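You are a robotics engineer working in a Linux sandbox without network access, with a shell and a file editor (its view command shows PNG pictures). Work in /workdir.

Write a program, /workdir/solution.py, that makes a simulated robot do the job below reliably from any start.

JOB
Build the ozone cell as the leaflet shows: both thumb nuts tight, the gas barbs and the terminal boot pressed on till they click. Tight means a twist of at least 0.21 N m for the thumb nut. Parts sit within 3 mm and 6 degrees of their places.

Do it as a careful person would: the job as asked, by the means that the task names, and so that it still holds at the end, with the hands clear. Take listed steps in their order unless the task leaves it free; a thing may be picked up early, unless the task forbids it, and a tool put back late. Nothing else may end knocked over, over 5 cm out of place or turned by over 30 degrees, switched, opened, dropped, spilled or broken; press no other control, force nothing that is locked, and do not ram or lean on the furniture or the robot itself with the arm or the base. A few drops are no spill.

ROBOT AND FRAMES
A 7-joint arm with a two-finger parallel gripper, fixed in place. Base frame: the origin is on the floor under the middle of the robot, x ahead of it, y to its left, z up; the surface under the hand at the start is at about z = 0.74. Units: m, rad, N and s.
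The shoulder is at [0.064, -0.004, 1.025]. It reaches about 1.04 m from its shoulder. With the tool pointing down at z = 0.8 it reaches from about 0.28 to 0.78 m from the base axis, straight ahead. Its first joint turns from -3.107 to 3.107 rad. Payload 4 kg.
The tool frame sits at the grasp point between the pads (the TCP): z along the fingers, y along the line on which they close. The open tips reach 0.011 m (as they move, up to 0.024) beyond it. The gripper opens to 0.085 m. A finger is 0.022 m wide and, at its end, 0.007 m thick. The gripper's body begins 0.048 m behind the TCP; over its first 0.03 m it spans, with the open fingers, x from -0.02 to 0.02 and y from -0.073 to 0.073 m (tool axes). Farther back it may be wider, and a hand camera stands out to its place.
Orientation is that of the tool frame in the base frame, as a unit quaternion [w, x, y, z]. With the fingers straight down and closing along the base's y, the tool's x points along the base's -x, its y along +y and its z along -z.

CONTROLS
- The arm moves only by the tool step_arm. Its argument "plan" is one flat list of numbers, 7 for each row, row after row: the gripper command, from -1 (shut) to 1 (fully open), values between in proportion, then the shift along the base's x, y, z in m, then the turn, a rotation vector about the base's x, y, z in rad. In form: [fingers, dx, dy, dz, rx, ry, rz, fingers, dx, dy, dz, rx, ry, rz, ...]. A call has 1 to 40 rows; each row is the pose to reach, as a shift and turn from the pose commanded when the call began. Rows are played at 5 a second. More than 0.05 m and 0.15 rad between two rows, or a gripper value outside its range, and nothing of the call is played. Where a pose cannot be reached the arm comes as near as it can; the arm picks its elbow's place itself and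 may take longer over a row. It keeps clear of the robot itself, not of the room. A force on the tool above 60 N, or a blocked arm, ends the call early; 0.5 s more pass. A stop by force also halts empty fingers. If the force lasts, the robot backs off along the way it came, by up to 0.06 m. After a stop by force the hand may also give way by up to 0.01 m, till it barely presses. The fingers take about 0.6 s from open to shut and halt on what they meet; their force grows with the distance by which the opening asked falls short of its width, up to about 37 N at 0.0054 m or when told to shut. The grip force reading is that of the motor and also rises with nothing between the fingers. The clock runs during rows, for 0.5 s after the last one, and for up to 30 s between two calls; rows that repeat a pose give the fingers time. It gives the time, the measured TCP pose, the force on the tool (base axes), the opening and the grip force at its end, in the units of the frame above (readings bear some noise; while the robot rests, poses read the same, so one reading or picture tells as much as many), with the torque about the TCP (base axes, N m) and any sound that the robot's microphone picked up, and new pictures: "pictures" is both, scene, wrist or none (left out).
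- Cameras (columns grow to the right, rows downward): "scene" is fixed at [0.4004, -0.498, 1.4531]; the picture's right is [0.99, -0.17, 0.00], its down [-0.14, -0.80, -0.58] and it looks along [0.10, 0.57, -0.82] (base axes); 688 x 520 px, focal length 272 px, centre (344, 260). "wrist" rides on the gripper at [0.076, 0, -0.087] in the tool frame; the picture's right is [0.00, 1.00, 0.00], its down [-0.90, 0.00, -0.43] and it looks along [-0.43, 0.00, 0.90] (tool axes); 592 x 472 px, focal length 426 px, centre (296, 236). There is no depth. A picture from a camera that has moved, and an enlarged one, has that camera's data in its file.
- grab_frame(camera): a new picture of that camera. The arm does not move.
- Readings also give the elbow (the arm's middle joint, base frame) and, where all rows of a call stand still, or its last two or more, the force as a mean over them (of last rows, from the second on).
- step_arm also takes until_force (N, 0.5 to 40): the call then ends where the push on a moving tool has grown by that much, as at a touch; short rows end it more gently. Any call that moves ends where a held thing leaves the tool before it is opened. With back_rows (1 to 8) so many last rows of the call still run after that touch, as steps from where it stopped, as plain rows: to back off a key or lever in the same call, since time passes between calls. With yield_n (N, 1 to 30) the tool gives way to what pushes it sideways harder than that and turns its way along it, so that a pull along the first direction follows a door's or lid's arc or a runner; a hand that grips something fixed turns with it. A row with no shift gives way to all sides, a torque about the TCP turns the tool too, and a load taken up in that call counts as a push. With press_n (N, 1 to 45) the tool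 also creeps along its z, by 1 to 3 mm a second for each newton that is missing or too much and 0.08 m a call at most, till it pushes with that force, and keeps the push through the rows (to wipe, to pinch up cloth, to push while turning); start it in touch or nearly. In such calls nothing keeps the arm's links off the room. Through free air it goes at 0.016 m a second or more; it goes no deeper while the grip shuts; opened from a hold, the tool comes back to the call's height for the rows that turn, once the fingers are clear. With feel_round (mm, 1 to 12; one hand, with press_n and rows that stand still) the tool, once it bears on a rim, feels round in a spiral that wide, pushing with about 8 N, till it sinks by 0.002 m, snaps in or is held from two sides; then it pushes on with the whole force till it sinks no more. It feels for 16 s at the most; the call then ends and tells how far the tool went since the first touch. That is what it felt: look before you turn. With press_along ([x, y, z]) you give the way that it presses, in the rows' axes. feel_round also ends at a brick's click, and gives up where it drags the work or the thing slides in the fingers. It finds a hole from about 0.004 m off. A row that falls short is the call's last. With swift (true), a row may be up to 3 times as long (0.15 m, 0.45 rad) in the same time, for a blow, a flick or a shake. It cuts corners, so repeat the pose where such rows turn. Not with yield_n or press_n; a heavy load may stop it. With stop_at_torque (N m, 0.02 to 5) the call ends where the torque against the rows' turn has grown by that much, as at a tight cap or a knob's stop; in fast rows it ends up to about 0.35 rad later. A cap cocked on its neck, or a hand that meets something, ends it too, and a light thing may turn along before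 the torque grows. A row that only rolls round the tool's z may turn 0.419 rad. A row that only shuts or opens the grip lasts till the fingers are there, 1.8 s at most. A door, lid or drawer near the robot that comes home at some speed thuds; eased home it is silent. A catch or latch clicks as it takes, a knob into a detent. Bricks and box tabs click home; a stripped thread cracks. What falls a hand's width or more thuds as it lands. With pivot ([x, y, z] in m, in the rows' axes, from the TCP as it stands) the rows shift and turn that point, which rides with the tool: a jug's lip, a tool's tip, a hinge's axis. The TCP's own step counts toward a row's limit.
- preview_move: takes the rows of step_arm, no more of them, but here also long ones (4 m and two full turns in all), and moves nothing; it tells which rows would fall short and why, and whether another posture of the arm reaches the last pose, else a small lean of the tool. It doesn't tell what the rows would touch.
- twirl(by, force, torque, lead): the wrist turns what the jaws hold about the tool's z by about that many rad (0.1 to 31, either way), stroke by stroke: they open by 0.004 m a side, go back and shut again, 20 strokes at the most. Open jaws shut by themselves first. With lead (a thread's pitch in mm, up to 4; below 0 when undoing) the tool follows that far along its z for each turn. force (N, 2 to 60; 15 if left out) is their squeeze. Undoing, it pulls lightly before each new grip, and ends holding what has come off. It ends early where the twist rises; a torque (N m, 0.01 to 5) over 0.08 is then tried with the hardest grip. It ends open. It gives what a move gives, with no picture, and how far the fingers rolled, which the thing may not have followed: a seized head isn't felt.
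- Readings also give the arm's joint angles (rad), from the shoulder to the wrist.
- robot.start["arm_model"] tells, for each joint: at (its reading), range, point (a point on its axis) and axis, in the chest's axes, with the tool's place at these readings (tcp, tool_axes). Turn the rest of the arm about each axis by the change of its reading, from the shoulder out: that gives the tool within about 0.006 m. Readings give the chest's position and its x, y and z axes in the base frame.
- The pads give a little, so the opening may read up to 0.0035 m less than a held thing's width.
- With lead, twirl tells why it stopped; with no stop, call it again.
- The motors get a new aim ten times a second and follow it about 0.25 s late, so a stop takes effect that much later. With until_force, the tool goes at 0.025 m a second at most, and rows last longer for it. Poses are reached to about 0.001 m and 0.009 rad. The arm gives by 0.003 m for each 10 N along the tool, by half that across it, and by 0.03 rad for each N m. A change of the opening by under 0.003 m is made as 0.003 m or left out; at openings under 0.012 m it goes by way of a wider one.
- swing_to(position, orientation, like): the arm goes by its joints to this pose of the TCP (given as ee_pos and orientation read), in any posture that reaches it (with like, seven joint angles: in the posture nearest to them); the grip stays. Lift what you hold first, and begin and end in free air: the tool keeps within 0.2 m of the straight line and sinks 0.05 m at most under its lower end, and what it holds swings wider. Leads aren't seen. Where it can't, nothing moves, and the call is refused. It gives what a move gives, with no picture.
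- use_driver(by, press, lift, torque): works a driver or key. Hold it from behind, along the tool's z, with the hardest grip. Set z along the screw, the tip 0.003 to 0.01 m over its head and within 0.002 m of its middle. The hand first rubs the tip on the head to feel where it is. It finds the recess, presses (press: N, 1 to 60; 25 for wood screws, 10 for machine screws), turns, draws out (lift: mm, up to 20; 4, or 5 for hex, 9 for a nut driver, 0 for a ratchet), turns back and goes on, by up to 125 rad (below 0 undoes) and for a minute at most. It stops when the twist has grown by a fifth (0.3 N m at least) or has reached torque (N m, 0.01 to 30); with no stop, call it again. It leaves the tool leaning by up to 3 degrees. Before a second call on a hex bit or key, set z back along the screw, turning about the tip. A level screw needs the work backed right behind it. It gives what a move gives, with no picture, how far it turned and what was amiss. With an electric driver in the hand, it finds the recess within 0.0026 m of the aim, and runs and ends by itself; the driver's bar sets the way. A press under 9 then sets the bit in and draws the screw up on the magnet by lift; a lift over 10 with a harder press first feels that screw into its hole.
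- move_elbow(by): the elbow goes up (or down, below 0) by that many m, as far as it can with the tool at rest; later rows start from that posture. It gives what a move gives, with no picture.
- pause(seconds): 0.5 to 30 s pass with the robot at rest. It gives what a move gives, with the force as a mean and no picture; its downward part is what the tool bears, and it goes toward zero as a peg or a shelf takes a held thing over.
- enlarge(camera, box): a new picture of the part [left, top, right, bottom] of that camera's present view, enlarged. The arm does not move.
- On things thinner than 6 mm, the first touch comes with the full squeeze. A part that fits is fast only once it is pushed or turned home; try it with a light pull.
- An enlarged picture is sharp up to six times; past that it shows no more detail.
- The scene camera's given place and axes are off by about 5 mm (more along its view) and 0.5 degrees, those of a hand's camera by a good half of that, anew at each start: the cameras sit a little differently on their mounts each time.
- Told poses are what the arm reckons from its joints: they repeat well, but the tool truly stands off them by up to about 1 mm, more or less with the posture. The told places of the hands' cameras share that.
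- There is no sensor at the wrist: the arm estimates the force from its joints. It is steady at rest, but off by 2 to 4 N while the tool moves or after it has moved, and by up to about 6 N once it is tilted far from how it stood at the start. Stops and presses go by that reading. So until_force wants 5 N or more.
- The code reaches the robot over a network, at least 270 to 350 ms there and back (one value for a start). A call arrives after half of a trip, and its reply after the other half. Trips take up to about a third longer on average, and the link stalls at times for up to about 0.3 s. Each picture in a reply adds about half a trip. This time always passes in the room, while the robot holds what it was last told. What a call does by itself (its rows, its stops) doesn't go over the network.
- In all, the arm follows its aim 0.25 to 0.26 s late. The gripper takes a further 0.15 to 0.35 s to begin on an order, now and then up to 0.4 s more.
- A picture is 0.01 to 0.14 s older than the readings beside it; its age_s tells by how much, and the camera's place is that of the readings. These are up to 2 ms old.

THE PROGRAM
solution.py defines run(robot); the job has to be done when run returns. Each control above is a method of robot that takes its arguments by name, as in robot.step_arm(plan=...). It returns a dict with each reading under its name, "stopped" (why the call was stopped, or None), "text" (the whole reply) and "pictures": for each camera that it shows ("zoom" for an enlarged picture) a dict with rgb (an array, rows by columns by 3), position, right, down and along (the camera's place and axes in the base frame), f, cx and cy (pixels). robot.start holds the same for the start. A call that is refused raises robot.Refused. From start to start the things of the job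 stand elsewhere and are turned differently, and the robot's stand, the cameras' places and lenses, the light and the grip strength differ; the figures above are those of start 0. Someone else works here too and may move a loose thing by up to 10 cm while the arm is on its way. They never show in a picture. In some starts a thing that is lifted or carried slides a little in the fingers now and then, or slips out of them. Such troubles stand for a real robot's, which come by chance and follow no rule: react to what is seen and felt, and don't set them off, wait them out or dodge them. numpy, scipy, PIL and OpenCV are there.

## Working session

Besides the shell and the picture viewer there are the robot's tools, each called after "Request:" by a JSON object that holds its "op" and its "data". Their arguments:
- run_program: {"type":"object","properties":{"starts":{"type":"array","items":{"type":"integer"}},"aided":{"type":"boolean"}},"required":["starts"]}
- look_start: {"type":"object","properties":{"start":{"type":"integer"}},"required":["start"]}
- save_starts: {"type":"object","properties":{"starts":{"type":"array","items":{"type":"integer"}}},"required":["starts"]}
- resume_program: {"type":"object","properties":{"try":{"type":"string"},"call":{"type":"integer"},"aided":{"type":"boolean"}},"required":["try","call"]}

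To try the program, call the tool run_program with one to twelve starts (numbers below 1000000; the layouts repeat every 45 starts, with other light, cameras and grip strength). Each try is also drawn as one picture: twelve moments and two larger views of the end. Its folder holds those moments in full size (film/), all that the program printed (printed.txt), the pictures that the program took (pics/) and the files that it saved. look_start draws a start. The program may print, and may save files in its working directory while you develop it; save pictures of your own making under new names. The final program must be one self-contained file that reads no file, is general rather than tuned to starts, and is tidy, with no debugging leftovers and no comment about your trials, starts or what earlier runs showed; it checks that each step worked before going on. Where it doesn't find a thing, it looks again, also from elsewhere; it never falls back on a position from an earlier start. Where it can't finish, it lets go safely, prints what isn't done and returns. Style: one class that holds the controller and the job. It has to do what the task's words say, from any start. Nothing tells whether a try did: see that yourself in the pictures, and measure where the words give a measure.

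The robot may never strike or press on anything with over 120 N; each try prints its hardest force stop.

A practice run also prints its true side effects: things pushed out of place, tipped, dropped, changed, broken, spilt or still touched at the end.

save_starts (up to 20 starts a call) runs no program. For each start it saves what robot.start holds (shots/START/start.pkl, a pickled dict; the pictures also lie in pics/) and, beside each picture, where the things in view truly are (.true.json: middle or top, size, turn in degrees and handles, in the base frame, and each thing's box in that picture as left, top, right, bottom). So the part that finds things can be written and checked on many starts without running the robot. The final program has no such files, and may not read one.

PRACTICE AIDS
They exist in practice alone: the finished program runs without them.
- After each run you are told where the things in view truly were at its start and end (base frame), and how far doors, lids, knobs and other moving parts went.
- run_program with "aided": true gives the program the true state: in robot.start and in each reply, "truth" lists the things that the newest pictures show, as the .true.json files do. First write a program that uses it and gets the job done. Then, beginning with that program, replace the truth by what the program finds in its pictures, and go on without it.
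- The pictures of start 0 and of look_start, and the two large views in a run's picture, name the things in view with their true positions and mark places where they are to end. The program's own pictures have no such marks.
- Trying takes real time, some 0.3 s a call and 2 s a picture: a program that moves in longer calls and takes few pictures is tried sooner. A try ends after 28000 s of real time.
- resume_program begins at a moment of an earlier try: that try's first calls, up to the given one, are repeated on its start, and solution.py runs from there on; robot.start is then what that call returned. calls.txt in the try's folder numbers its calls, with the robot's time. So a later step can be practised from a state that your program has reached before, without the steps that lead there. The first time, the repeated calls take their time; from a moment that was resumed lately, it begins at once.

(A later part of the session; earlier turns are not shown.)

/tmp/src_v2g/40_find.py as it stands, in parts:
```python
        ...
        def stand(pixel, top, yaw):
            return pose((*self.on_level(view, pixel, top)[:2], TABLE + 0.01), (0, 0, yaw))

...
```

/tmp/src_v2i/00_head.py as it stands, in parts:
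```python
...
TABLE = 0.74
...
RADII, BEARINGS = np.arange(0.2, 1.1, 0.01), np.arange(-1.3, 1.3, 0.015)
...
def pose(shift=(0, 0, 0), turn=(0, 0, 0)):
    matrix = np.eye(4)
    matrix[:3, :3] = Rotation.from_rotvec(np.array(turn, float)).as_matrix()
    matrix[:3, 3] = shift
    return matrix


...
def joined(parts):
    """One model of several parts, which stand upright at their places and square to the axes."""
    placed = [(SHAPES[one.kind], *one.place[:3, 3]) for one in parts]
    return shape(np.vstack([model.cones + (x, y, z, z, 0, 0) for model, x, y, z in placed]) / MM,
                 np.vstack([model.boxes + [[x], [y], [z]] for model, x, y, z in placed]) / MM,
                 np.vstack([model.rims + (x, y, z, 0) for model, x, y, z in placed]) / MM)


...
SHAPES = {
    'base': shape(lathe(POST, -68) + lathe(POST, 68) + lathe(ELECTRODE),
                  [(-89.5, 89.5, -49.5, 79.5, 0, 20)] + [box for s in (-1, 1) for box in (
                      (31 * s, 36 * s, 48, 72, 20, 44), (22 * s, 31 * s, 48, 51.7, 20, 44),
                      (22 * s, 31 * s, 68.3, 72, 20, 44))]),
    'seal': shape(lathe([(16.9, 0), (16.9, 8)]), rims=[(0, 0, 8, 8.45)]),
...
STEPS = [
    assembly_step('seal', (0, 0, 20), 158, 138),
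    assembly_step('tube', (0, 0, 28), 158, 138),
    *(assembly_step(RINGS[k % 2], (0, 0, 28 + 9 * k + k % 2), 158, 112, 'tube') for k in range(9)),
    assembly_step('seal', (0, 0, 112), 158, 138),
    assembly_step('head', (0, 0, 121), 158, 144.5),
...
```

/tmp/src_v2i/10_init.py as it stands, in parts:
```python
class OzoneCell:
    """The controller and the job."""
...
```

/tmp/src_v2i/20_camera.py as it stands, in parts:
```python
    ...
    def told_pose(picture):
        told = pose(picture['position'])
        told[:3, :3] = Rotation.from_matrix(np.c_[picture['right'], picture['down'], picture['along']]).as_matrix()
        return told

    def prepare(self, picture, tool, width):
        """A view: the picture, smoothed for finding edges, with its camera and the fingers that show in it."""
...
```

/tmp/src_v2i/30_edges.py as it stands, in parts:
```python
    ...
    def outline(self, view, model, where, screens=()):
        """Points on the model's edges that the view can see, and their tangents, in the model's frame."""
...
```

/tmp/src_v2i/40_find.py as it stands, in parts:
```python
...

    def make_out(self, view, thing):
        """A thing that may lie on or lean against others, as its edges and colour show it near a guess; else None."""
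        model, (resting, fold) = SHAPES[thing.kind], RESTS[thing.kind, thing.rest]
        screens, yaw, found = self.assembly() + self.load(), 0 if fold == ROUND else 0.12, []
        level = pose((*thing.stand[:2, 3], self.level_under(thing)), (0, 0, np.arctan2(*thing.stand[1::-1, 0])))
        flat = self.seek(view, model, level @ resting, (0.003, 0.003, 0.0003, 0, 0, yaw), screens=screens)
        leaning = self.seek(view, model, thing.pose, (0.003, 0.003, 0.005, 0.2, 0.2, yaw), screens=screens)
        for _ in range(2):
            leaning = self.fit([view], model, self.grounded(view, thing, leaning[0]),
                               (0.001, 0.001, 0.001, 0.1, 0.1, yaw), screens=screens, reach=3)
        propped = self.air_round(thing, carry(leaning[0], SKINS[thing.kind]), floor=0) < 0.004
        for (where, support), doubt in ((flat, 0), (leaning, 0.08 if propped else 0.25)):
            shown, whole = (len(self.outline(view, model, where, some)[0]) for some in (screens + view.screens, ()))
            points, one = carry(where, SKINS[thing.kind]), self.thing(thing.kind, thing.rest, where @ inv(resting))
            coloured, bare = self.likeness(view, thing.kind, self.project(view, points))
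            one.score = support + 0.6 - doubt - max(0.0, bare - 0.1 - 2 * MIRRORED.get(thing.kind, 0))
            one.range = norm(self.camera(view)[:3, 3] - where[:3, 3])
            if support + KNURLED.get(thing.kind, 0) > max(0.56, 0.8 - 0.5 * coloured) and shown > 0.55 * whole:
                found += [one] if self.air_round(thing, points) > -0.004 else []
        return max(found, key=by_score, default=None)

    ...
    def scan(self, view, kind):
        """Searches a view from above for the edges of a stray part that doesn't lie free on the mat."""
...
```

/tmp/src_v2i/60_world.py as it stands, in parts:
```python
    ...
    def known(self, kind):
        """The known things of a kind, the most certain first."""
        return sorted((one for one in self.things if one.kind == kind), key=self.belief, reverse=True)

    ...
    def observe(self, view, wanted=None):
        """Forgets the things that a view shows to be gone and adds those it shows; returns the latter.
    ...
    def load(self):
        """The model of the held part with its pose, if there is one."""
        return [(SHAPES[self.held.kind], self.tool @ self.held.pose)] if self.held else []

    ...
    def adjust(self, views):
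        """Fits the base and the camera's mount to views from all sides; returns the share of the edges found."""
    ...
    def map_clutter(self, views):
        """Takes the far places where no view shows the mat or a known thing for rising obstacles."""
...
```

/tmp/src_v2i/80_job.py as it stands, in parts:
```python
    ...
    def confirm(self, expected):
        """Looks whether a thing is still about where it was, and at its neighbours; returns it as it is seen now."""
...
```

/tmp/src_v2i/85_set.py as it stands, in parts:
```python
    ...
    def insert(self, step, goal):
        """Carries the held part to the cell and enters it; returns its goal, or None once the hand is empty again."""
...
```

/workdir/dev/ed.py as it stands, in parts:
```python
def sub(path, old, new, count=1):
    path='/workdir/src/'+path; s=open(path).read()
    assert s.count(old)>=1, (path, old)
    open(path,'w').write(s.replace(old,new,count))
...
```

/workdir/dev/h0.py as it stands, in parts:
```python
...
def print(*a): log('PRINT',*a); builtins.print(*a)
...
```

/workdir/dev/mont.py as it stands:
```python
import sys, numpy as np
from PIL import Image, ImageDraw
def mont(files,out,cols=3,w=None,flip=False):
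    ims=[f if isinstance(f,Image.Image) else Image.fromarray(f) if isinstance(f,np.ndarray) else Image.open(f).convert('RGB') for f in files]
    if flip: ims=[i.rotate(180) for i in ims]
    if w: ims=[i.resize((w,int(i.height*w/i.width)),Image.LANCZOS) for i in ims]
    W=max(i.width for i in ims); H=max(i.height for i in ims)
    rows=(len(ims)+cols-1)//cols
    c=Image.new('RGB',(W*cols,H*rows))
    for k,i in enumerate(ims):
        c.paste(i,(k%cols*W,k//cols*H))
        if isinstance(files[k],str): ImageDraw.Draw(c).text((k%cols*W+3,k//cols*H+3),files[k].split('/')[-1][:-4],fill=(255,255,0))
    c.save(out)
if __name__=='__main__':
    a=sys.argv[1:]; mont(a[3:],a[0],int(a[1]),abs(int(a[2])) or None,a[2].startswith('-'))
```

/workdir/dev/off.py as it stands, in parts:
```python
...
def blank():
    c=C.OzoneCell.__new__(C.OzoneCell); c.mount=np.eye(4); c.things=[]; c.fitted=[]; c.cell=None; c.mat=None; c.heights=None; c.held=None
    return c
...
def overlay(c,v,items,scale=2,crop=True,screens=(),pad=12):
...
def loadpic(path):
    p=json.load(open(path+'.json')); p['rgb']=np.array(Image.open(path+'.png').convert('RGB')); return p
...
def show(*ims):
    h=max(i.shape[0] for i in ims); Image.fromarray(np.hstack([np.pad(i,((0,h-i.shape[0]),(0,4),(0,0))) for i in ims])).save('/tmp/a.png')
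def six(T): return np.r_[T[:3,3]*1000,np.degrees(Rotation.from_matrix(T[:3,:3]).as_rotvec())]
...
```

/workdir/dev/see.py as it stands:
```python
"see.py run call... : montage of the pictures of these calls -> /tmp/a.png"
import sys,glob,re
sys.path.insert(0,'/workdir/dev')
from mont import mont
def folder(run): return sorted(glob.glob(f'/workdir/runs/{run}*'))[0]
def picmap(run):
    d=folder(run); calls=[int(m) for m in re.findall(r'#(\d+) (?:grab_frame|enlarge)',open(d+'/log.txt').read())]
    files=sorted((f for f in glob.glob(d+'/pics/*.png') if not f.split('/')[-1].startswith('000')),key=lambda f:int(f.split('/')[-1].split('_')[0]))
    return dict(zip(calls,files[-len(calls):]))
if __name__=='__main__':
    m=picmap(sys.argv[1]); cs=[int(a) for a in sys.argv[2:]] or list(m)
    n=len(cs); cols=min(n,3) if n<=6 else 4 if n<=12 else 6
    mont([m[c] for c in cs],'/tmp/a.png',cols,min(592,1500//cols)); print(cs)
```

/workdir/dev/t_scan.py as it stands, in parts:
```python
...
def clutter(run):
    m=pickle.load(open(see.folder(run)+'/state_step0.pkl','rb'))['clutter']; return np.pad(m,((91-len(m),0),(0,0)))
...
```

```bash
cd /workdir; cat src/00_head.py; cat dev/h0.py
```

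```text
"""Builds the ozone cell of the leaflet: stack, head, thumb nuts, boot, barbs and fan.

Every part has a simple solid model. Parts are found by colour and outline in the hand camera's
pictures, and located by fitting the model's edges. The same models keep the hand clear of things.
Poses are 4 x 4 matrices in the base frame; model sizes are in mm, everything else is in m and rad.
"""
from functools import lru_cache
from itertools import product
from operator import attrgetter, itemgetter
from types import SimpleNamespace

import cv2
import numpy as np
from numpy.linalg import inv, norm
from scipy.spatial.transform import Rotation

MM = 0.001
TABLE = 0.74
SHOULDER = np.array([0.06, 0.0, 1.025])
UPPER_ARM, FOREARM, HAND = 0.4208, 0.3143, 0.3096
JOINT_LIMITS = np.array([3.05, 2.2, 3.05, 2.53, 3.05, 2.04, 3.05])
JOINT_STRIDES = np.array([0.05, 0.05, 1, 0.07, 0.1, 0.1, 0.15])
OPEN = 0.085
PLAY = 0.008  # by so much the fingers open wider than what they pass
HOVER = 0.1
GIVE = 0.00035  # so far a pushing hand gives way for each N across
STROKE = 0.05  # so far a part is shoved that can't be taken where it lies
LEANS = (0, -0.06, 0.17, -0.17, 0.35, -0.35, 0.52, -0.52, 0.7, -0.7, 0.85, 1.0)
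# Offsets at which a seat is felt for: along the camera's view, which judges that way worst, and across it.
NUDGES = sorted((np.array([1.1 * i + 0.55 * j, 0.95 * j]) * MM for i, j in product(range(-4, 5), range(-2, 3))),
                key=lambda nudge: np.hypot(nudge[0], 1.6 * nudge[1]))
RADII, BEARINGS = np.arange(0.2, 1.1, 0.01), np.arange(-1.3, 1.3, 0.015)
FINGERS_DOWN = np.diag([1.0, -1.0, -1.0, 1.0])
first, second, by_score = itemgetter(0), itemgetter(1), attrgetter('score')


def pose(shift=(0, 0, 0), turn=(0, 0, 0)):
    matrix = np.eye(4)
    matrix[:3, :3] = Rotation.from_rotvec(np.array(turn, float)).as_matrix()
    matrix[:3, 3] = shift
    return matrix


def spin(angle):
    cos, sin = np.cos(angle), np.sin(angle)
    return np.array([[cos, -sin, 0, 0], [sin, cos, 0, 0], [0, 0, 1, 0], [0, 0, 0, 1]])


def pitch(angle):
    cos, sin = np.cos(angle), np.sin(angle)
    return np.array([[cos, 0, sin, 0], [0, 1, 0, 0], [-sin, 0, cos, 0], [0, 0, 0, 1]])


def lifted(matrix, height):
    return pose((0, 0, height)) @ matrix


def level_with(matrix, other):
    return lifted(matrix, other[2, 3] - matrix[2, 3])


def carry(matrix, points):
    return np.asarray(points, float) @ matrix[:3, :3].T + matrix[:3, 3]


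def turn_between(start, end):
    return Rotation.from_matrix(end[:3, :3] @ start[:3, :3].T).as_rotvec()


def angle_between(start, end):
    return float(norm(turn_between(start, end)))


def hand_pose(at, heading, lean):
    """The tool pointing down, its camera toward the heading; a lean swings the fingers that way."""
    return pose(at, (0, 0, heading)) @ pitch(-lean) @ FINGERS_DOWN


def wrapped(angle):
    return (angle + np.pi) % (2 * np.pi) - np.pi


def polar(point):
    """How far from the shoulder's axis a point lies, and in which direction."""
    x, y = point[0] - SHOULDER[0], point[1] - SHOULDER[1]
    return np.hypot(x, y), np.arctan2(y, x)


def around(radius, bearing, height):
    x, y = SHOULDER[0] + radius * np.cos(bearing), SHOULDER[1] + radius * np.sin(bearing)
    return np.array([x, y, height + 0 * x])


def gap(one, other):
    """The distance between two poses, seen from above."""
    return float(norm(one[:2, 3] - other[:2, 3]))


def cells(points):
    """The indices of points in the maps of the table, which are laid out by radius and bearing."""
    return tuple(np.searchsorted(grid, values).clip(0, len(grid) - 1)
                 for grid, values in zip((RADII, BEARINGS), polar(np.transpose(points))))


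def unit(vectors):
    return vectors / (norm(vectors, axis=-1, keepdims=True) + 1e-12)


def lathe(profile, x=0, y=0):
    """The cones (x, y, z0, z1, r0, r1) of a turned profile of (radius, height) corners."""
    return [(x, y, z0, z1, r0, r1) for (r0, z0), (r1, z1) in zip(profile, profile[1:]) if z1 > z0]


def skin(model, spacing):
    """Points all over a model's surface."""
    def steps(low, high):
        return np.linspace(low, high, 2 + int(abs(high - low) / spacing))

    points = []
    for x, y, z0, z1, r0, r1 in model.cones:
        rims = [(np.interp(z, (z0, z1), (r0, r1)), z) for z in steps(z0, z1)] + [(r, z1) for r in steps(0, r1)[:-1]]
        points += [(x + r * np.cos(a), y + r * np.sin(a), z) for r, z in rims
                   for a in np.linspace(0, 2 * np.pi, 4 + int(8 * r / spacing), endpoint=False)]
    for box in model.boxes:
        grid = np.stack(np.meshgrid(*(steps(*side) for side in box)), axis=-1).reshape(-1, 3)
        points += list(grid[(grid[..., None] == box).any((1, 2))])
    return np.array(points)


def shape(cones=(), boxes=(), rims=(), bore=()):
    """A model of cones, boxes (x0, x1, y0, y1, z0, z1), rims of holes (x, y, z, radius) and a bore's profile."""
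    rims = np.reshape([*rims, *((0, 0, z, r) for r, z in bore)], (-1, 4)) * MM
    cones, bore = np.reshape(cones, (-1, 6)) * MM, np.reshape(bore, (-1, 2)) * MM
    boxes = np.sort(np.reshape(boxes, (-1, 3, 2)), axis=2) * MM
    angles = np.linspace(0, 2 * np.pi, 20, endpoint=False)
    hulls = [np.array([(x + r * np.cos(a), y + r * np.sin(a), z) for z, r in ((z0, r0), (z1, r1)) for a in angles])
             for x, y, z0, z1, r0, r1 in cones]
    hulls += [np.array([(x, y, z) for x in box[0] for y in box[1] for z in box[2]]) for box in boxes]
    corners = np.vstack(hulls)
    middle = (corners.min(0) + corners.max(0)) / 2
    return SimpleNamespace(cones=cones, boxes=boxes, rims=rims, bore=bore, hulls=hulls, corners=corners,
                           middle=middle, radius=norm(corners - middle, axis=1).max())


def ring(outer, inner, height, chamfer):
    return shape(lathe([(outer, 0), (outer, height)]),
                 bore=[(inner + chamfer, 0), (inner, chamfer), (inner, height - chamfer), (inner + chamfer, height)])


def joined(parts):
    """One model of several parts, which stand upright at their places and square to the axes."""
    placed = [(SHAPES[one.kind], *one.place[:3, 3]) for one in parts]
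    return shape(np.vstack([model.cones + (x, y, z, z, 0, 0) for model, x, y, z in placed]) / MM,
                 np.vstack([model.boxes + [[x], [y], [z]] for model, x, y, z in placed]) / MM,
                 np.vstack([model.rims + (x, y, z, 0) for model, x, y, z in placed]) / MM)


def tip_reach(width):
    """How far the fingertips stand beyond the tool's frame at an opening."""
    return float(np.interp(width, (0.015, 0.038, 0.056, 0.07, 0.085), (0.024, 0.0226, 0.02, 0.0162, 0.011)))


def fingertip(tool, width):
    """The two ends of the fingertips' edge at an opening, the lower one first, and where the tips bear on a level."""
    ends = carry(tool, [(side * 0.011, 0, tip_reach(width)) for side in (1, -1)])
    low, high = sorted(ends, key=lambda end: end[2])
    bearing = low + (high - low) * min(0.5, 0.0016 / (high[2] - low[2] + 1e-9))
    return low, high, np.array([*bearing[:2], low[2]])


@lru_cache(maxsize=64)
def fingers(width):
    """The model of the fingers and their links at an opening."""
    jaw, tip = width / 2 / MM, tip_reach(width) / MM
    return shape(boxes=[box for s in (-1, 1) for box in (
        (-11, 11, s * jaw, s * (jaw + 7.3), tip - 38, tip), (-11, 11, s * jaw, s * (jaw + 12), tip - 38, tip - 14),
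        (-17, 17, s * jaw, s * (jaw + 30), tip - 62, tip - 36))])


# The hand's body with the wrist, and its camera, in the tool's frame.
BODY = shape(lathe([(47, -360), (47, -150), (40, -150), (40, -80)]),
             [(-20, 20, -66, 66, -100, -48), (-54, -30, -20, 20, -140, -85), (35, 80, -10, 10, -135, -105),
              (40, 90, -48, 48, -182, -140)])
CAMERA = shape(boxes=[(66, 108, -22, 22, -125, -82)])
BODY_SKIN = np.vstack([skin(BODY, 0.025), skin(CAMERA, 0.025)])

# The cell's frame lies on the table under the electrode: x along the posts, y toward the fan.
POST = [(6.95, 20), (6.95, 121), (3.85, 121), (3.85, 156.3), (3, 157.4)]
ELECTRODE = [(8, 20), (8, 136), (6.5, 138), (3.4, 138), (3.4, 149.7), (2.4, 152)]
COLLAR = [(10, 16), (10, 20.5)]
SHAPES = {
    'base': shape(lathe(POST, -68) + lathe(POST, 68) + lathe(ELECTRODE),
                  [(-89.5, 89.5, -49.5, 79.5, 0, 20)] + [box for s in (-1, 1) for box in (
                      (31 * s, 36 * s, 48, 72, 20, 44), (22 * s, 31 * s, 48, 51.7, 20, 44),
                      (22 * s, 31 * s, 68.3, 72, 20, 44))]),
    'seal': shape(lathe([(16.9, 0), (16.9, 8)]), rims=[(0, 0, 8, 8.45)]),
    'tube': ring(12, 8.5, 84, 0),
    'disc': ring(27.9, 12.6, 10, 1.2),
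    'spacer': ring(18.9, 12.6, 8, 1.2),
    'nut': shape(lathe([(8, 0), (8, 5), (14.6, 5), (14.6, 14)]), rims=[(0, 0, 14, 4.2), (0, 0, 0, 4.6)]),
    'head': shape(lathe(COLLAR, -33) + lathe(COLLAR, 33), [(-86, 86, -22, 22, 0, 16)],
                  [(0, 0, 16, 8.5), (-68, 0, 16, 4.5), (68, 0, 16, 4.5), (-33, 0, 20.5, 5.4), (33, 0, 20.5, 5.4)]),
    'barb': shape(lathe([(3.1, 0), (4, 1.5), (4, 12), (7.9, 12), (7.9, 21), (3.5, 21), (3.5, 25), (4.5, 25), (3.5, 30),
                         (4.5, 30), (3.5, 35), (4.5, 35), (3.5, 40)]), rims=[(0, 0, 40, 2.2)]),
    'boot': shape(lathe([(9.7, 0), (10.1, 21), (5.8, 28)]), rims=[(0, 0, 0, 5)]),
    'fan': shape(boxes=[(-7.5, 7.5, -30, 30, 0, 60)]),
    'block': shape(boxes=[(-85, 85, -25, 25, 0, 24)]),
}
SKINS = {kind: skin(model, 0.004) for kind, model in SHAPES.items()}

# How each thing may rest on the table, and how many turns about the vertical then look the same.
# A thing that lies on its side points its lower end along x.
ON_SIDE, ON_TOP = (0, -np.pi / 2, 0), (0, np.pi, 0)
ROUND = 24
RESTS = {(kind, 'upright'): (np.eye(4), ROUND) for kind in ('seal', 'tube', 'disc', 'spacer', 'nut')}
RESTS.update({(kind, 'upright'): (np.eye(4), 2) for kind in ('head', 'fan', 'block')})
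RESTS.update({('base', 'upright'): (np.eye(4), 1),
              ('barb', 'lying'): (pose((0.020, 0, 0.008), ON_SIDE), 1),
              ('boot', 'lying'): (pose((0.014, 0, 0.010), ON_SIDE), 1)})
# These are thought of only once a part has gone astray.
TUMBLED = {('boot', 'upright'): (np.eye(4), ROUND),
           ('boot', 'inverted'): (pose((0, 0, 0.028), ON_TOP), ROUND),
           ('barb', 'inverted'): (pose((0, 0, 0.040), ON_TOP), ROUND),
           ('nut', 'inverted'): (pose((0, 0, 0.014), ON_TOP), ROUND),
           ('nut', 'lying'): (pose((0.0095, 0, 0.0146), ON_SIDE), 1),
           ('seal', 'lying'): (pose((0.004, 0, 0.0169), ON_SIDE), 2),
           ('spacer', 'lying'): (pose((0.004, 0, 0.0189), ON_SIDE), 2),
           ('disc', 'lying'): (pose((0.005, 0, 0.0279), ON_SIDE), 2),
           ('tube', 'lying'): (pose((0.042, 0, 0.012), ON_SIDE), 2),
           ('head', 'lying'): (pose((0, 0.008, 0.022), (np.pi / 2, 0, 0)), 1),
           ('fan', 'lying'): (pose((0.030, 0, 0.0075), ON_SIDE), 4)}
RESTS.update(TUMBLED)
TOPPLED = ('head', 'lying')  # no grip can turn this up, so it is pushed over

# The least and most redness, blueness and brightness of each thing: logarithms, relative to the mat.
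COLOURS = {
    'seal': ((0.5, -0.05, -1.8), (2.5, 0.5, 0.4)),
    'boot': ((0.28, -1.8, -1.0), (1.6, -0.03, 0.6)),
    'nut': ((0.1, -1.4, -1.0), (0.62, 0.16, 1.2)),
    'block': ((0.2, -0.7, -0.6), (0.7, 0.05, 0.8)),
    'disc': ((0.08, 0.02, -2.5), (0.34, 0.34, -0.25)),
    'fan': ((0.05, 0.0, -2.5), (0.34, 0.32, -0.08)),
    'spacer': ((0.08, -0.02, -0.2), (0.32, 0.28, 1.2)),
    'tube': ((0.08, -0.12, -0.6), (0.34, 0.2, 1.0)),
    'barb': ((0.06, -0.05, -0.8), (0.34, 0.28, 1.0)),
    'head': ((0.08, 0.1, -0.8), (0.3, 0.38, 0.5)),
    'base': ((0.1, 0.04, -0.7), (0.32, 0.28, 0.8)),
}
MIRRORED = {'barb': 0.16}  # the share of a shiny thing that takes on the mat's colour
KNURLED = {'nut': 0.15}  # the share of a rough thing's edges that strays from its model


def part(width, cover, push, tamp, leeway):
    """How a part is handled.

    width: between the pads; cover: the height above its foot down to which the fingers reach; push: the hardest
    push on it, in N; tamp: the opening at which the fingertips bear on its top; leeway: how high it may seem to sit."""
    return SimpleNamespace(width=width * MM, cover=cover * MM, push=push, tamp=tamp * MM, leeway=leeway * MM)


PARTS = {'seal': part(34, 1.8, 42, 20, 2), 'tube': part(24, 62, 30, 19, 5), 'disc': part(56, 2, 12, 30, 3),
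         'spacer': part(38, 1.8, 12, 29, 4.5), 'head': part(44, 3, 25, 22, 2), 'nut': part(29, 7, 5, 14, 2.5),
         'boot': part(20, 6.5, 48, 0, 2), 'barb': part(9, 24, 50, 0, 2), 'fan': part(60, 42, 15, 0, 2.5)}
RINGS = ('disc', 'spacer')
CLICKING = ('boot', 'barb')
FIXED = ('base', 'head', 'nut', *CLICKING)
THREAD_PITCH, NUT_TORQUE, NUT_GRIP_HEIGHT = 1.25, 0.3, TABLE + 0.1465


def assembly_step(kind, foot, clear, bite, guide='base'):
    """A part's place in the cell, the heights at which its foot clears its seat and enters it, and what guides it."""
    place = pose(np.array(foot) * MM, (0, 0, np.pi / 2 if kind == 'fan' else 0))
    height, clear, bite = TABLE + np.array([foot[2], clear, bite]) * MM
    return SimpleNamespace(kind=kind, place=place, height=height, clear=clear, bite=bite, guide=guide)


STEPS = [
    assembly_step('seal', (0, 0, 20), 158, 138),
    assembly_step('tube', (0, 0, 28), 158, 138),
    *(assembly_step(RINGS[k % 2], (0, 0, 28 + 9 * k + k % 2), 158, 112, 'tube') for k in range(9)),
    assembly_step('seal', (0, 0, 112), 158, 138),
    assembly_step('head', (0, 0, 121), 158, 144.5),
    assembly_step('nut', (-68, 0, 137), 158, 158),
    assembly_step('nut', (68, 0, 137), 158, 158),
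    assembly_step('boot', (0, 0, 138), 152, 152),
    assembly_step('barb', (-33, 0, 130), 146, 142, 'head'),
    assembly_step('barb', (33, 0, 130), 146, 142, 'head'),
    assembly_step('fan', (0, 60, 20), 60, 44),
]


# ---- dev harness
import pickle, time, os
np.set_printoptions(precision=2, suppress=True, linewidth=170)
LOG=open('log.txt','w')
import builtins
def log(*a): builtins.print(*a,file=LOG,flush=True)
def six(T): return np.r_[T[:3,3]*1000,np.degrees(Rotation.from_matrix(T[:3,:3]).as_rotvec())]
def brief(x):
    if isinstance(x,np.ndarray) and x.shape==(4,4): return 'T'+str((x[:3,3]*1000).round(1))
    if isinstance(x,SimpleNamespace):
        if hasattr(x,'effort'): return f'plan({x.effort:.2f}'+(f' rest={x.rest} lean={np.degrees(np.arccos(-x.tool[2,2].clip(-1,1))):.0f})' if hasattr(x,'tool') else ')')
        if hasattr(x,'stand'): return f'{x.kind}/{x.rest[0]}{(x.stand[:2,3]*1000).round(0)}s{x.score:.2f}'
        if hasattr(x,'kind'): return x.kind
        return 'model' if hasattr(x,'cones') else 'view'
    if isinstance(x,list) and x and isinstance(x[0],tuple): return f'[{len(x)}]'
    if isinstance(x,(list,tuple)): return '('+' '.join(brief(i) for i in x)+')'
    if isinstance(x,(float,np.floating)): return f'{x:.3g}'
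    return str(x)
class Spy:
    def __init__(s,r): s.r=r; s.start=r.start; s.Refused=r.Refused; s.n=0; s.quiet=False; s.states={}; s.last={}
    def __getattr__(s,name):
        def f(**k):
            s.n+=1
            try: r=getattr(s.r,name)(**k)
            except s.Refused as e: log(f'   #{s.n} {name} REFUSED',e,np.round(k.get('like',0),2)); raise
            if r.get('truth'): s.last=r
            if name in('grab_frame','enlarge'): log(f'   #{s.n} {name}'); return r
            if s.quiet: return r
            extra={a:b for a,b in r.items() if not a.startswith('stop') and a not in('truth','text','pictures','stopped','clock','ee_pos','orientation','ft_force','moment','gripper_width','grip_force','joint angles','elbow','chest position','chest axes','arm_model',"joints allow a turn about the tool's z of",'mean force')}
            log(f'   #{s.n} {name}',f"{len(k['plan'])//7}r" if 'plan' in k else '',{a:b for a,b in k.items() if a not in('plan','position','orientation','like')} or '','t',r.get('clock'),(np.array(r['ee_pos'])*1000),'F',np.round(r.get('mean force',r['ft_force'])),'w',r['gripper_width'],r['grip_force'],(r['stopped'] or '').replace('the force on the tool changed by as much as was asked; the commanded pose now lies on','FORCE;'+' '*99)[:110].strip(),extra or '',(np.array(r['joint angles']),np.round(k['like'],2)) if 'like' in k and abs(np.array(r['joint angles'])-k['like']).max()>0.2 else '')
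            return r
        return f
def trace(name,show_args=True):
    g=getattr(OzoneCell,name)
    def f(self,*a,**k):
        t=time.process_time(); r=g(self,*a,**k); log(name,brief(a) if show_args else '','->',brief(r),f'{time.process_time()-t:.1f}s'); return r
    setattr(OzoneCell,name,f)
for n in ('plan','confirm','take','park','search','see_held','see_base','enter','insert','push','rise','tighten','install','find_cell','tamp','tamping','scan','secure','recover','rake'): trace(n)
trace('observe',False)
_fit=OzoneCell.fit
def fit(self,views,model,where,*a,**k):
    T,s=_fit(self,views,model,where,*a,**k)
    import sys
    who=sys._getframe(1).f_code.co_name
    if who in ('see_held','see_base','see_guide','calibrate'):
        log('      fit',[n for n in SHAPES if SHAPES[n] is model],'d',np.r_[(carry(T,model.middle)-carry(where,model.middle))*1000,np.degrees(turn_between(where,T))],round(s,2))
    return T,s
OzoneCell.fit=fit
STATE=('mirages','astray','snags','drift','on_hand','mount','aim','grip','things','built','cell','held','clutter','inland','clicks')
def save(c,tag):
    pickle.dump({k:getattr(c,k) for k in STATE},open(f'state_{tag}.pkl','wb')); log('== saved',tag,'at call',c.robot.n)
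def restore(robot,path):
    c=OzoneCell.__new__(OzoneCell); c.robot=Spy(robot); c.mirages=[]; c.astray=set(); c.snags=np.zeros((0,3)); c.__dict__.update(pickle.load(open(path,'rb')))
    c.note(robot.start if 'ee_pos' in robot.start else robot.pause(seconds=0.5)); return c

_seek=OzoneCell.seek
def seek(self,view,model,where,*a,**k):
    T,s=_seek(self,view,model,where,*a,**k); log('      seek',[n for n in SHAPES if SHAPES[n] is model],'d',np.r_[self.tool[:3,:3].T@(carry(T,model.middle)-carry(where,model.middle))*1000,np.degrees(self.tool[:3,:3].T@turn_between(where,T))],round(s,2)); return T,s
OzoneCell.seek=seek
_look=OzoneCell.look
def look(self):
    v=_look(self); self.robot.states[self.robot.n]={k:pickle.dumps(getattr(self,k)) for k in STATE+('tool','width') if k not in ('clutter','inland')}; return v
OzoneCell.look=look
_install=OzoneCell.install
def install(self,step):
    k=[i for i,s in enumerate(STEPS) if s is step][0]; log('==== step',k,step.kind); save(self,f'step{k}'); return _install(self,step)
OzoneCell.install=install
def print(*a): log('PRINT',*a); builtins.print(*a)
def guarded(c,f):
    import traceback
    try: f()
    except Exception as e: log(traceback.format_exc()); print('FAILED',repr(e))
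    pickle.dump(c.robot.states,open('looks.pkl','wb'))
```

```bash
cd /workdir; cat > dev/t_206.py <<'EOF'
from off import *
import os
d='/workdir/runs/041_start206/pics/'
ns=sorted(int(os.path.basename(f).split('_')[0]) for f in glob.glob(d+'*_wrist.png'))
c=blank(); c.astray=set(); c.mirages=[]; c.snags=np.zeros((0,3)); c.built=[]; c.clutter=np.zeros((len(RADII),len(BEARINGS))); c.inland=c.clutter.copy()
tool0=pose((0,0,0)); 
p=loadpic(d+'000_wrist'); 
on=pose((0.076,0,-0.087)); on[:3,:3]=np.c_[(0,1,0),(-0.9047,0,-0.426),(-0.426,0,0.9047)]; c.on_hand=on
def V(n,w=0.085):
    p=loadpic(d+f'{n:03d}_wrist'); c.tool=c.told_pose(p)@inv(c.on_hand); c.width=w; return c.prepare(p,c.tool,w)
def b(x): return f'{x.kind}/{x.rest[0]}{(x.stand[:3,3]*1000).round(0)} tilt{np.degrees(np.arccos(x.stand[2,2].clip(-1,1))):.0f} s{x.score:.2f}' if x else None
views=[V(n) for n in ns[1:8]]; close=[V(n) for n in ns[8:12]]
c.cell=pose((0.567,0,TABLE),(0,0,-np.pi/2)); print(c.adjust(close), six(c.cell))
c.built=[SimpleNamespace(kind='base',place=np.eye(4))]
for v in views+close: c.observe(v)
c.map_clutter(views)
c.built+=[SimpleNamespace(kind=s.kind,place=s.place,meant=s.place) for s in STEPS[:5]]
if __name__=='__main__':
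    print([b(x) for x in c.known('spacer')])
    c.astray.add('spacer'); hints=[]
    for n in (184,186,189,191,193,196):
        v=V(n); c.observe(v,'spacer'); s=c.scan(v,'spacer'); print(n,len(c.known('spacer')),[b(x) for x in s]); hints+=[(x,v) for x in s]
    ims=[overlay(c,v,[('spacer',x.pose)],4,pad=30) for x,v in hints[:6]]
    if ims: show(*ims)
    pickle.dump([x for x,v in hints],open('/tmp/hints.pkl','wb'))
EOF
cd dev && time python3 t_206.py
```

```text
0.7776774876006123 [565.78  -0.38 739.99  -0.01  -0.02 -89.39]
['spacer/u[557. 141. 740.] tilt0 s1.72', 'spacer/u[715.  78. 740.] tilt0 s1.69', 'spacer/u[548. 387. 740.] tilt0 s1.73', 'spacer/u[570. 214. 740.] tilt0 s1.71']
184 3 ['spacer/l[622.  92. 758.] tilt17 s1.31', 'spacer/l[535.  92. 759.] tilt22 s1.31']
186 3 []
189 3 ['spacer/l[620.  92. 756.] tilt23 s1.27', 'spacer/l[533.  84. 760.] tilt23 s1.33', 'spacer/l[533.  85. 760.] tilt23 s1.33', 'spacer/l[544.  85. 760.] tilt24 s1.22']
191 3 []
193 3 []
196 4 []
real	0m28.382s
user	0m27.638s
sys	0m0.843s
```

View /tmp/a.png

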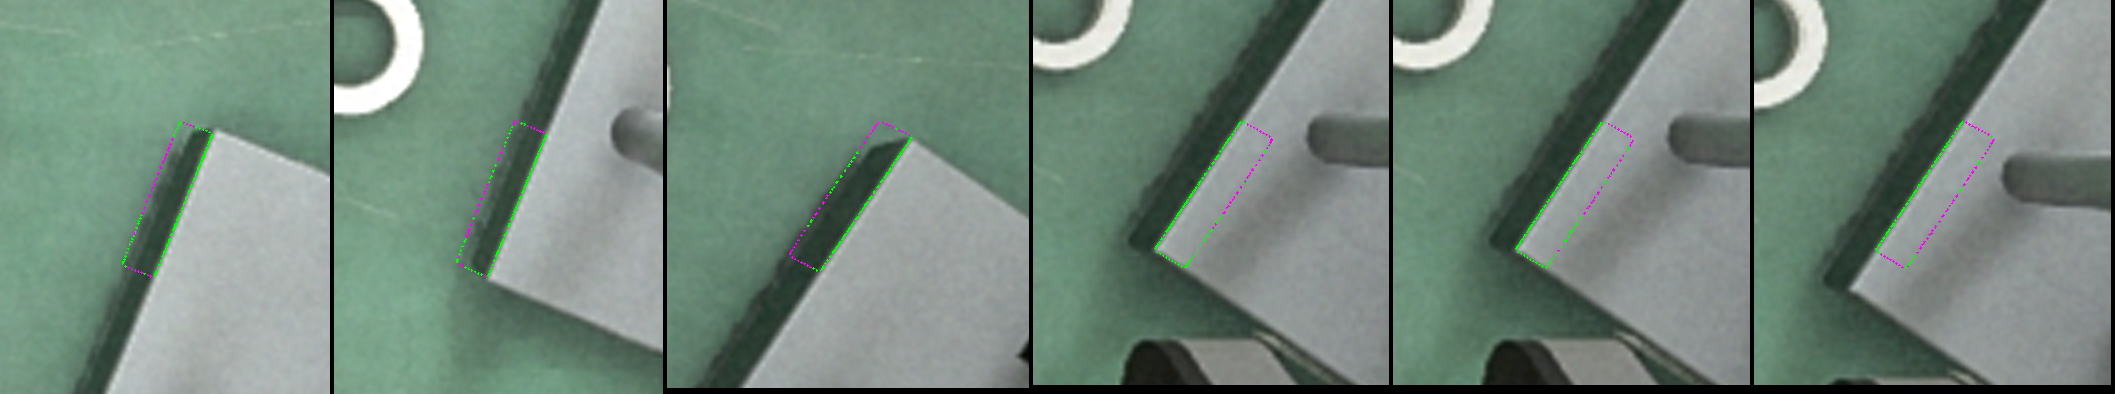

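```bash
cd /workdir; cat src/30_edges.py; cat dev/t_conf.py dev/t_scan.py
```

```text
    # ------------------------------------------------------------------ fitting models to pictures

    @staticmethod
    def distance(model, where, points):
        """The signed distance of points from a model that stands at a pose."""
        x, y, z = np.moveaxis(carry(inv(where), points), -1, 0).astype(np.float32, order='C')
        solids = [(np.sqrt((x - x0) ** 2 + (y - y0) ** 2) - r0 - (r1 - r0) * ((z - z0) / (z1 - z0)).clip(0, 1),
                   np.maximum(z0 - z, z - z1)) for x0, y0, z0, z1, r0, r1 in model.cones.tolist()]
        solids += [[np.maximum(low - value, value - high) for value, (low, high) in zip((x, y, z), box)]
                   for box in model.boxes.tolist()]
        nearest = np.min([np.sqrt(sum(out.clip(0) ** 2 for out in solid)) + np.max(solid, axis=0).clip(None, 0)
                          for solid in solids], axis=0)
        return np.maximum(nearest, np.interp(z, *model.bore.T[::-1]) - np.hypot(x, y)) if len(model.bore) else nearest

    def outline(self, view, model, where, screens=()):
        """Points on the model's edges that the view can see, and their tangents, in the model's frame."""
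        eye = carry(inv(where), self.camera(view)[:3, 3])
        circles, lines = {tuple(rim) for rim in model.rims}, []
        for x, y, z0, z1, r0, r1 in model.cones:
            circles |= {(x, y, z0, r0), (x, y, z1, r1)}
            away = np.hypot(eye[0] - x, eye[1] - y)
            width = r0 + (r1 - r0) * (eye[2] - z0) / (z1 - z0)
            if abs(width) < away:
                for angle in np.arctan2(eye[1] - y, eye[0] - x) + np.array([-1, 1]) * np.arccos(width / away):
                    lines.append([(x + r * np.cos(angle), y + r * np.sin(angle), z) for z, r in ((z0, r0), (z1, r1))])
        for corners in model.hulls[len(model.cones):]:
            lines += [corners[[i, i + bit]] for bit in (1, 2, 4) for i in range(8) if not i & bit]
        points, tangents = [], []
        for x, y, z, r in sorted(circles):
            angles = np.linspace(0, 2 * np.pi, int(500 * r ** 0.5), endpoint=False)
            points.append(np.c_[x + r * np.cos(angles), y + r * np.sin(angles), np.full(len(angles), z)])
            tangents.append(np.c_[-np.sin(angles), np.cos(angles), 0 * angles])
        for start, end in np.array(lines).reshape(-1, 2, 3):
            count = max(2, int(110 * norm(end - start) ** 0.5))
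            points.append(start + np.outer((np.arange(count) + 1) / (count + 1), end - start))
            tangents.append(np.tile(unit(end - start), (count, 1)))
        points, tangents = np.vstack(points), np.vstack(tangents)
        pixels = self.project(view, carry(where, points))
        seen = np.all((pixels > 5) & (pixels < np.array(view.rgb.shape[1::-1]) - 6), axis=1)
        seen &= norm(np.cross(unit(eye - points), tangents), axis=1) > 0.2
        steps = np.cumsum(np.minimum(0.0005 * 1.15 ** np.arange(160), 0.005))
        for other, at in [(model, where), *screens]:
            doubt = seen.copy()
            if other is not model:
                shadow = cv2.dilate(self.silhouette(view, other, at), np.ones((7, 7)))
                doubt[seen] = shadow[self.indices(view, pixels[seen])] > 0
            apart = norm(carry(at, other.middle) - carry(where, model.middle))
            near = steps[np.abs(steps - apart) < other.radius + model.radius, None]
            rays = carry(where, points[doubt, None] + unit(eye - points[doubt])[:, None] * near)
            seen[doubt] = self.distance(other, at, rays).min(1, initial=1) > (-0.00012 if other is model else 0.0008)
        return points[seen], tangents[seen]

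    def normals(self, view, where, points, tangents):
        """The pixels of edge points, and the directions across the edges there."""
        pixels = self.project(view, carry(where, points))
        along = unit(self.project(view, carry(where, points + 1e-4 * tangents)) - pixels)
        return pixels, along[:, ::-1] * [-1, 1]

    @staticmethod
    def match(view, pixels, normals, reach):
        """For each pixel: how far along its normal the likeliest edge lies, and whether there is one."""
        offsets = np.arange(-reach - 1.5, reach + 1.6, 0.5)
        grid = pixels[:, None] + normals[:, None] * offsets[:, None]
        strip = sum(cv2.remap(view.smooth, (grid + side * normals[:, None, ::-1] * [-1, 1]).astype(np.float32), None,
                              cv2.INTER_CUBIC, borderMode=cv2.BORDER_REPLICATE) for side in (-1, 0, 1)) / 3
        slope = norm(strip[:, 2:] - strip[:, :-2], axis=2)
        before, here, after = slope[:, :-2], slope[:, 1:-1], slope[:, 2:]
        merit = np.sqrt(here) * np.exp(-(offsets[2:-2] / reach) ** 2)
        merit *= (here >= before) & (here > after) & (here > view.grain)
        best = np.arange(len(pixels)), merit.argmax(1)
        fine = 0.25 * (before[best] - after[best]) / np.minimum(before[best] - 2 * here[best] + after[best], -1e-6)
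        return offsets[2:-2][best[1]] + fine.clip(-0.5, 0.5), merit[best] > 0

    @staticmethod
    def nudged(model, where, twist, axes):
        """The pose after a shift and a turn about the model's middle, both given in some axes."""
        middle = carry(where, model.middle)
        return pose(middle + axes @ twist[:3], axes @ twist[3:]) @ pose(-middle) @ where

    def fit(self, views, model, where, spread, axes=np.eye(3), screens=(), reach=4.0, calibrate=False):
        """Moves a model onto the edges in the views; returns its pose and the share of its edges found.

        spread tells how far the pose may be off: shifts and turns along the axes. To calibrate is to
        correct the hand camera's mount as well."""
        spread = np.r_[np.maximum(spread, 1e-7), np.repeat([0.004, 0.008], 3) if calibrate else []]
        moved, support = np.zeros(len(spread)), 0.0
        for count, radius in enumerate(np.maximum(reach * 0.75 ** np.arange(9), 1.5)):
            if count % 4 == 0:
                edges = [self.outline(view, model, where, [*screens, *view.screens]) for view in views]
            rows, misses, found = [], [], []
            for view, (points, tangents) in zip(views, edges):
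                if len(points) < 12:
                    continue
                pixels, normals = self.normals(view, where, points, tangents)
                miss, there = self.match(view, pixels, normals, round(2 * radius) / 2)
                camera, world = self.camera(view), carry(where, points)
                local = (world - camera[:3, 3]) @ camera[:3, :3]
                pull = np.c_[normals, -(normals * local[:, :2]).sum(1) / local[:, 2]] * view.f / local[:, 2:]
                push = pull @ camera[:3, :3].T
                row = [push @ axes, np.cross(world - carry(where, model.middle), push) @ axes]
                rows.append(np.hstack(row + ([-pull, -np.cross(local, pull)] if calibrate else [])))
                misses.append(miss)
                found.append(there)
            if not rows:
                return where, 0.0
            rows, misses, found = np.vstack(rows), np.concatenate(misses), np.concatenate(found)
            change = np.zeros(len(spread))
            for _ in range(4):
                left = misses - rows @ change
                weight = found / (1 + (left / (0.3 * radius)) ** 2) ** 2 * min(1.0, 150 * len(views) / len(rows))
                change = np.linalg.solve(rows.T @ (weight[:, None] * rows) + np.diag(spread ** -2),
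                                         rows.T @ (weight * misses) - moved / spread ** 2)
            moved += change
            where = self.nudged(model, where, change[:6], axes)
            if calibrate:
                self.mount = self.mount @ pose(change[6:9], change[9:])
            support = float(np.mean(found * np.exp(-(misses - rows @ change) ** 2)))
        return where, support

    def seek(self, view, model, where, spread, axes=np.eye(3), screens=()):
        """Like fit, for a pose that may be far off: first tries many poses within the spread."""
        spread = np.asarray(spread, float)
        points, tangents = self.outline(view, model, where, [*screens, *view.screens])
        if len(points) < 12:
            return where, 0.0
        points, tangents = (values[::1 + len(points) // 250] for values in (points, tangents))
        normals = self.normals(view, where, points, tangents)[1]
        middle = carry(where, model.middle)
        arms = carry(where, points) - middle
        dice = np.random.default_rng(0)
        twists = np.vstack([np.zeros(6), dice.normal(size=(5000, 6)) * spread])
        for blur, shrink in ((2, 0.25), (1, 0.1), (0, 0)):
            turns = Rotation.from_rotvec(twists[:, 3:] @ axes.T).as_matrix()
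            pixels = self.project(view, middle + (twists[:, :3] @ axes.T)[:, None] + arms @ turns.transpose(0, 2, 1))
            merit = self.edge_merit(view, pixels, normals, blur)
            merit -= 0.004 * ((twists / np.maximum(spread, 1e-7)) ** 2).sum(1)
            best = twists[np.argsort(-merit)[:25]]
            twists = np.vstack([best, np.repeat(best, 60, axis=0) + dice.normal(size=(1500, 6)) * spread * shrink])
        starts = (where, self.nudged(model, where, best[0], axes))
        return max((self.fit([view], model, start, spread, axes, screens, 3.0) for start in starts), key=second)

    def edge_merit(self, view, pixels, normals, blur):
        """For each row of pixels: how clearly edges with the given normals pass by, within 0, 1 or 2 pixels."""
        if view.maps is None:
            dx, dy = (cv2.Sobel(view.smooth, cv2.CV_32F, k, 1 - k, scale=1 / 8) for k in (1, 0))
            slopes = [norm(dx * np.float32(np.cos(a)) + dy * np.float32(np.sin(a)), axis=2)
                      for a in np.arange(8) * np.pi / 8]
            sharp = [np.tanh((slopes[k] - slopes[k - 4]).clip(0) / (2.5 * view.grain)) for k in range(8)]
            view.maps = [np.array([cv2.blur(cv2.dilate(one, np.ones((size, size))), (size, size)) for one in sharp])
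                         for size in (1, 3, 5)]
        sectors = np.round(np.arctan2(normals[:, 1], normals[:, 0]) * 8 / np.pi).astype(int) % 8
        return view.maps[blur][(sectors, *self.indices(view, pixels))].mean(1)
"t_conf.py PART/N : confirm() again on stored pictures where spot() did not show the thing"
import sys,time; PART,N=map(int,sys.argv[1].split('/')); sys.argv=sys.argv[:1]; sys.path.insert(0,'/workdir/dev')
from t_scan import *
import os
runs=[os.path.basename(d) for d in sorted(glob.glob('/workdir/runs/03[23]_*')+glob.glob('/workdir/runs/028_*')+glob.glob('/workdir/runs/026_*'))]
same=tot=0
for run in runs[PART::N]:
    L=open(see.folder(run)+'/log.txt').readlines(); S=pickle.load(open(see.folder(run)+'/looks.pkl','rb')); calls=sorted(S); call=None
    for i,l in enumerate(L):
        if m:=re.search(r'#(\d+) grab_frame',l): call=int(m[1])
        m=re.match(r'confirm \((\w+)/(\w)\[(.*?)\]s\S+\) -> (.*) \S+s$',l)
        if not m or L[i-1].startswith('observe'): continue
        xy=np.array(m[3].split(),float)/1000
        P=[t for k in calls[max(0,calls.index(call)-3):calls.index(call)] for t in pickle.loads(S[k]['things']) if t.kind==m[1] and t.rest[0]==m[2] and np.linalg.norm(t.stand[:2,3]-xy)<0.0012]
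        if not P: continue
        c,v=at_look(run,call); c.inland=inland(run); c.clutter=clutter(run); c.look=lambda:v; c.mirages=[]
        r=c.confirm(P[-1]); tot+=1
        o=re.search(r'\[(.*?)\]',m[4]); o=o and np.array(o[1].split(),float)
        if (r is None)==(o is None) and (r is None or (np.linalg.norm(r.stand[:2,3]*1000-o)<1.3 and r.stand[2,2]>0.9999)): same+=1
        else: print(run,call,m[1],m[2],'old',m[4],'new',r and (r.stand[:3,3]*1000,round(np.degrees(np.arccos(r.stand[2,2].clip(-1,1)))),round(r.score,2)),flush=True)
print(same,'of',tot)
"t_scan.py PART/N [episodes]: what observe+scan find in the stored searches"
import sys,time; sys.path.insert(0,'/workdir/dev')
from off import *
from functools import lru_cache
E=pickle.load(open('/workdir/dev/episodes.pkl','rb'))
E[96].truth=(np.array([0.659,0.155,0.884]),0)
@lru_cache(None)
def inland(run):
    s=pickle.load(open(see.folder(run)+'/state_step0.pkl','rb')); m=s.get('inland')
    if m is None: m=np.float32(s['bare'])*0.05 if 'bare' in s else np.ones((91,174))
    return np.pad(m,((91-len(m),0),(0,0)))
@lru_cache(None)
def clutter(run):
    m=pickle.load(open(see.folder(run)+'/state_step0.pkl','rb'))['clutter']; return np.pad(m,((91-len(m),0),(0,0)))
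def views(e,n=6):
    for call in e.calls[:n]:
        c,v=at_look(e.run,call); c.inland=inland(e.run); c.clutter=clutter(e.run); c.astray={e.kind}; c.mirages=[]; c.snags=np.zeros((0,3))
        c0,_=at_look(e.run,e.calls[0]); c.things=[t for t in c.things if (t.kind,t.rest) in RESTS and (t.kind!=e.kind or any(o.kind==e.kind and gap(o.stand,t.stand)<0.01 for o in c0.things))]
        yield call,c,v
if __name__=='__main__':
  part,n=map(int,sys.argv[1].split('/')); only=list(map(int,sys.argv[2:]))
  for k,e in list(enumerate(E)):
    if not e.scans or (only and k not in only) or k%n!=part: continue
    out=[]; t=time.time(); m=0
    for call,c,v in views(e):
        k0=len(c.known(e.kind)); c.observe(v,e.kind); m+=1
        def tag(f):
            mid=carry(f.pose,SHAPES[f.kind].middle); d=(mid-e.truth[0])*1000 if e.truth else np.full(3,999.)
            return f"{f.rest[0]}{f.score:.2f}"+(f"+({np.hypot(*d[:2]):.0f},{d[2]:.0f},t{np.degrees(np.arccos(f.pose[2,2].clip(-1,1))):.0f})" if np.hypot(*d[:2])<25 else 'X')
        if len(c.known(e.kind))>k0: out.append('obs:'+tag(c.things[-1] if c.things[-1].kind==e.kind else c.known(e.kind)[0])); continue
        F=sorted(c.scan(v,e.kind),key=lambda f:-f.score); out.append(tag(F[0]) if F else '-')
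    print(k,e.kind,e.truth and (round(e.truth[0][2]*1000-740),e.truth[1]),' '.join(out),f'{(time.time()-t)/m:.1f}s',flush=True)
```

```bash
cd /workdir; python3 - <<'EOF'
import sys; sys.path.insert(0,'dev')
from ed import sub
sub('src/40_find.py','''    def make_out(self, view, thing):''','''    def borrowed(self, view, model, where):
        """The share of a model's edges that run along those of the cell, and so prove nothing."""
        pixels, normals = self.normals(view, where, *self.outline(view, model, where))
        others, across = self.normals(view, self.cell, *self.outline(view, joined(self.built), self.cell))
        apart = pixels[:, None] - others
        along = (np.abs((apart * across).sum(2)) < 2.5) & (np.abs(normals @ across.T) > 0.95)
        return np.mean(np.any(along & (norm(apart, axis=2) < 10), axis=1))

    def make_out(self, view, thing):''')
EOF
./build.sh; cat > dev/t_206b.py <<'EOF'
from t_206 import *
import time
H=pickle.load(open('/tmp/hints.pkl','rb')); c.astray.add('spacer')
_m=C.OzoneCell.make_out
def mo(s,v,t):
    r=_m(s,v,t)
    if r: t0=time.time(); print('    ',b(r),'borrowed %.2f'%s.borrowed(v,SHAPES[r.kind],r.pose),'%.2fs'%(time.time()-t0))
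    return r
C.OzoneCell.make_out=mo
for n in (184,189):
    v=V(n); c.observe(v,'spacer'); print(n); c.scan(v,'spacer')
e=H[3]
for n,w in ((201,.046),(210,.046),(221,.016),(234,.046),(245,.016),(258,.016),(271,.046),(282,.016),(294,.016),(307,.046),(316,.046)):
    v=V(n,w); c.look=lambda:v; print(n); c.mirages=[]; r=c.confirm(e); print('  ->',b(r)); e=r or e
EOF
cd dev; python3 t_206b.py
```

```text
0.7776774876006123 [565.78  -0.38 739.99  -0.01  -0.02 -89.39]
184Traceback (most recent call last):
  File "<stdin>", line 3, in <module>
  File "/workdir/dev/ed.py", line 2, in sub
    path='/workdir/src/'+path; s=open(path).read()
                                 ~~~~^^^^^^
FileNotFoundError: [Errno 2] No such file or directory: '/workdir/src/src/40_find.py'
Traceback (most recent call last):
  File "/workdir/dev/t_206b.py", line 11, in <module>
    v=V(n); c.observe(v,'spacer'); print(n); c.scan(v,'spacer')
                                             ~~~~~~^^^^^^^^^^^^
  File "/workdir/cell.py", line 722, in scan
    found = [one for one in (self.make_out(view, guess) for guess in guesses) if one
                            ^^^^^^^^^^^^^^^^^^^^^^^^^^^^^^^^^^^^^^^^^^^^^^^^^
  File "/workdir/cell.py", line 722, in <genexpr>
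    found = [one for one in (self.make_out(view, guess) for guess in guesses) if one
                             ~~~~~~~~~~~~~^^^^^^^^^^^^^
  File "/workdir/dev/t_206b.py", line 7, in mo
    if r: t0=time.time(); print('    ',b(r),'borrowed %.2f'%s.borrowed(v,SHAPES[r.kind],r.pose),'%.2fs'%(time.time()-t0))
                                                            ^^^^^^^^^^
AttributeError: 'OzoneCell' object has no attribute 'borrowed'
```

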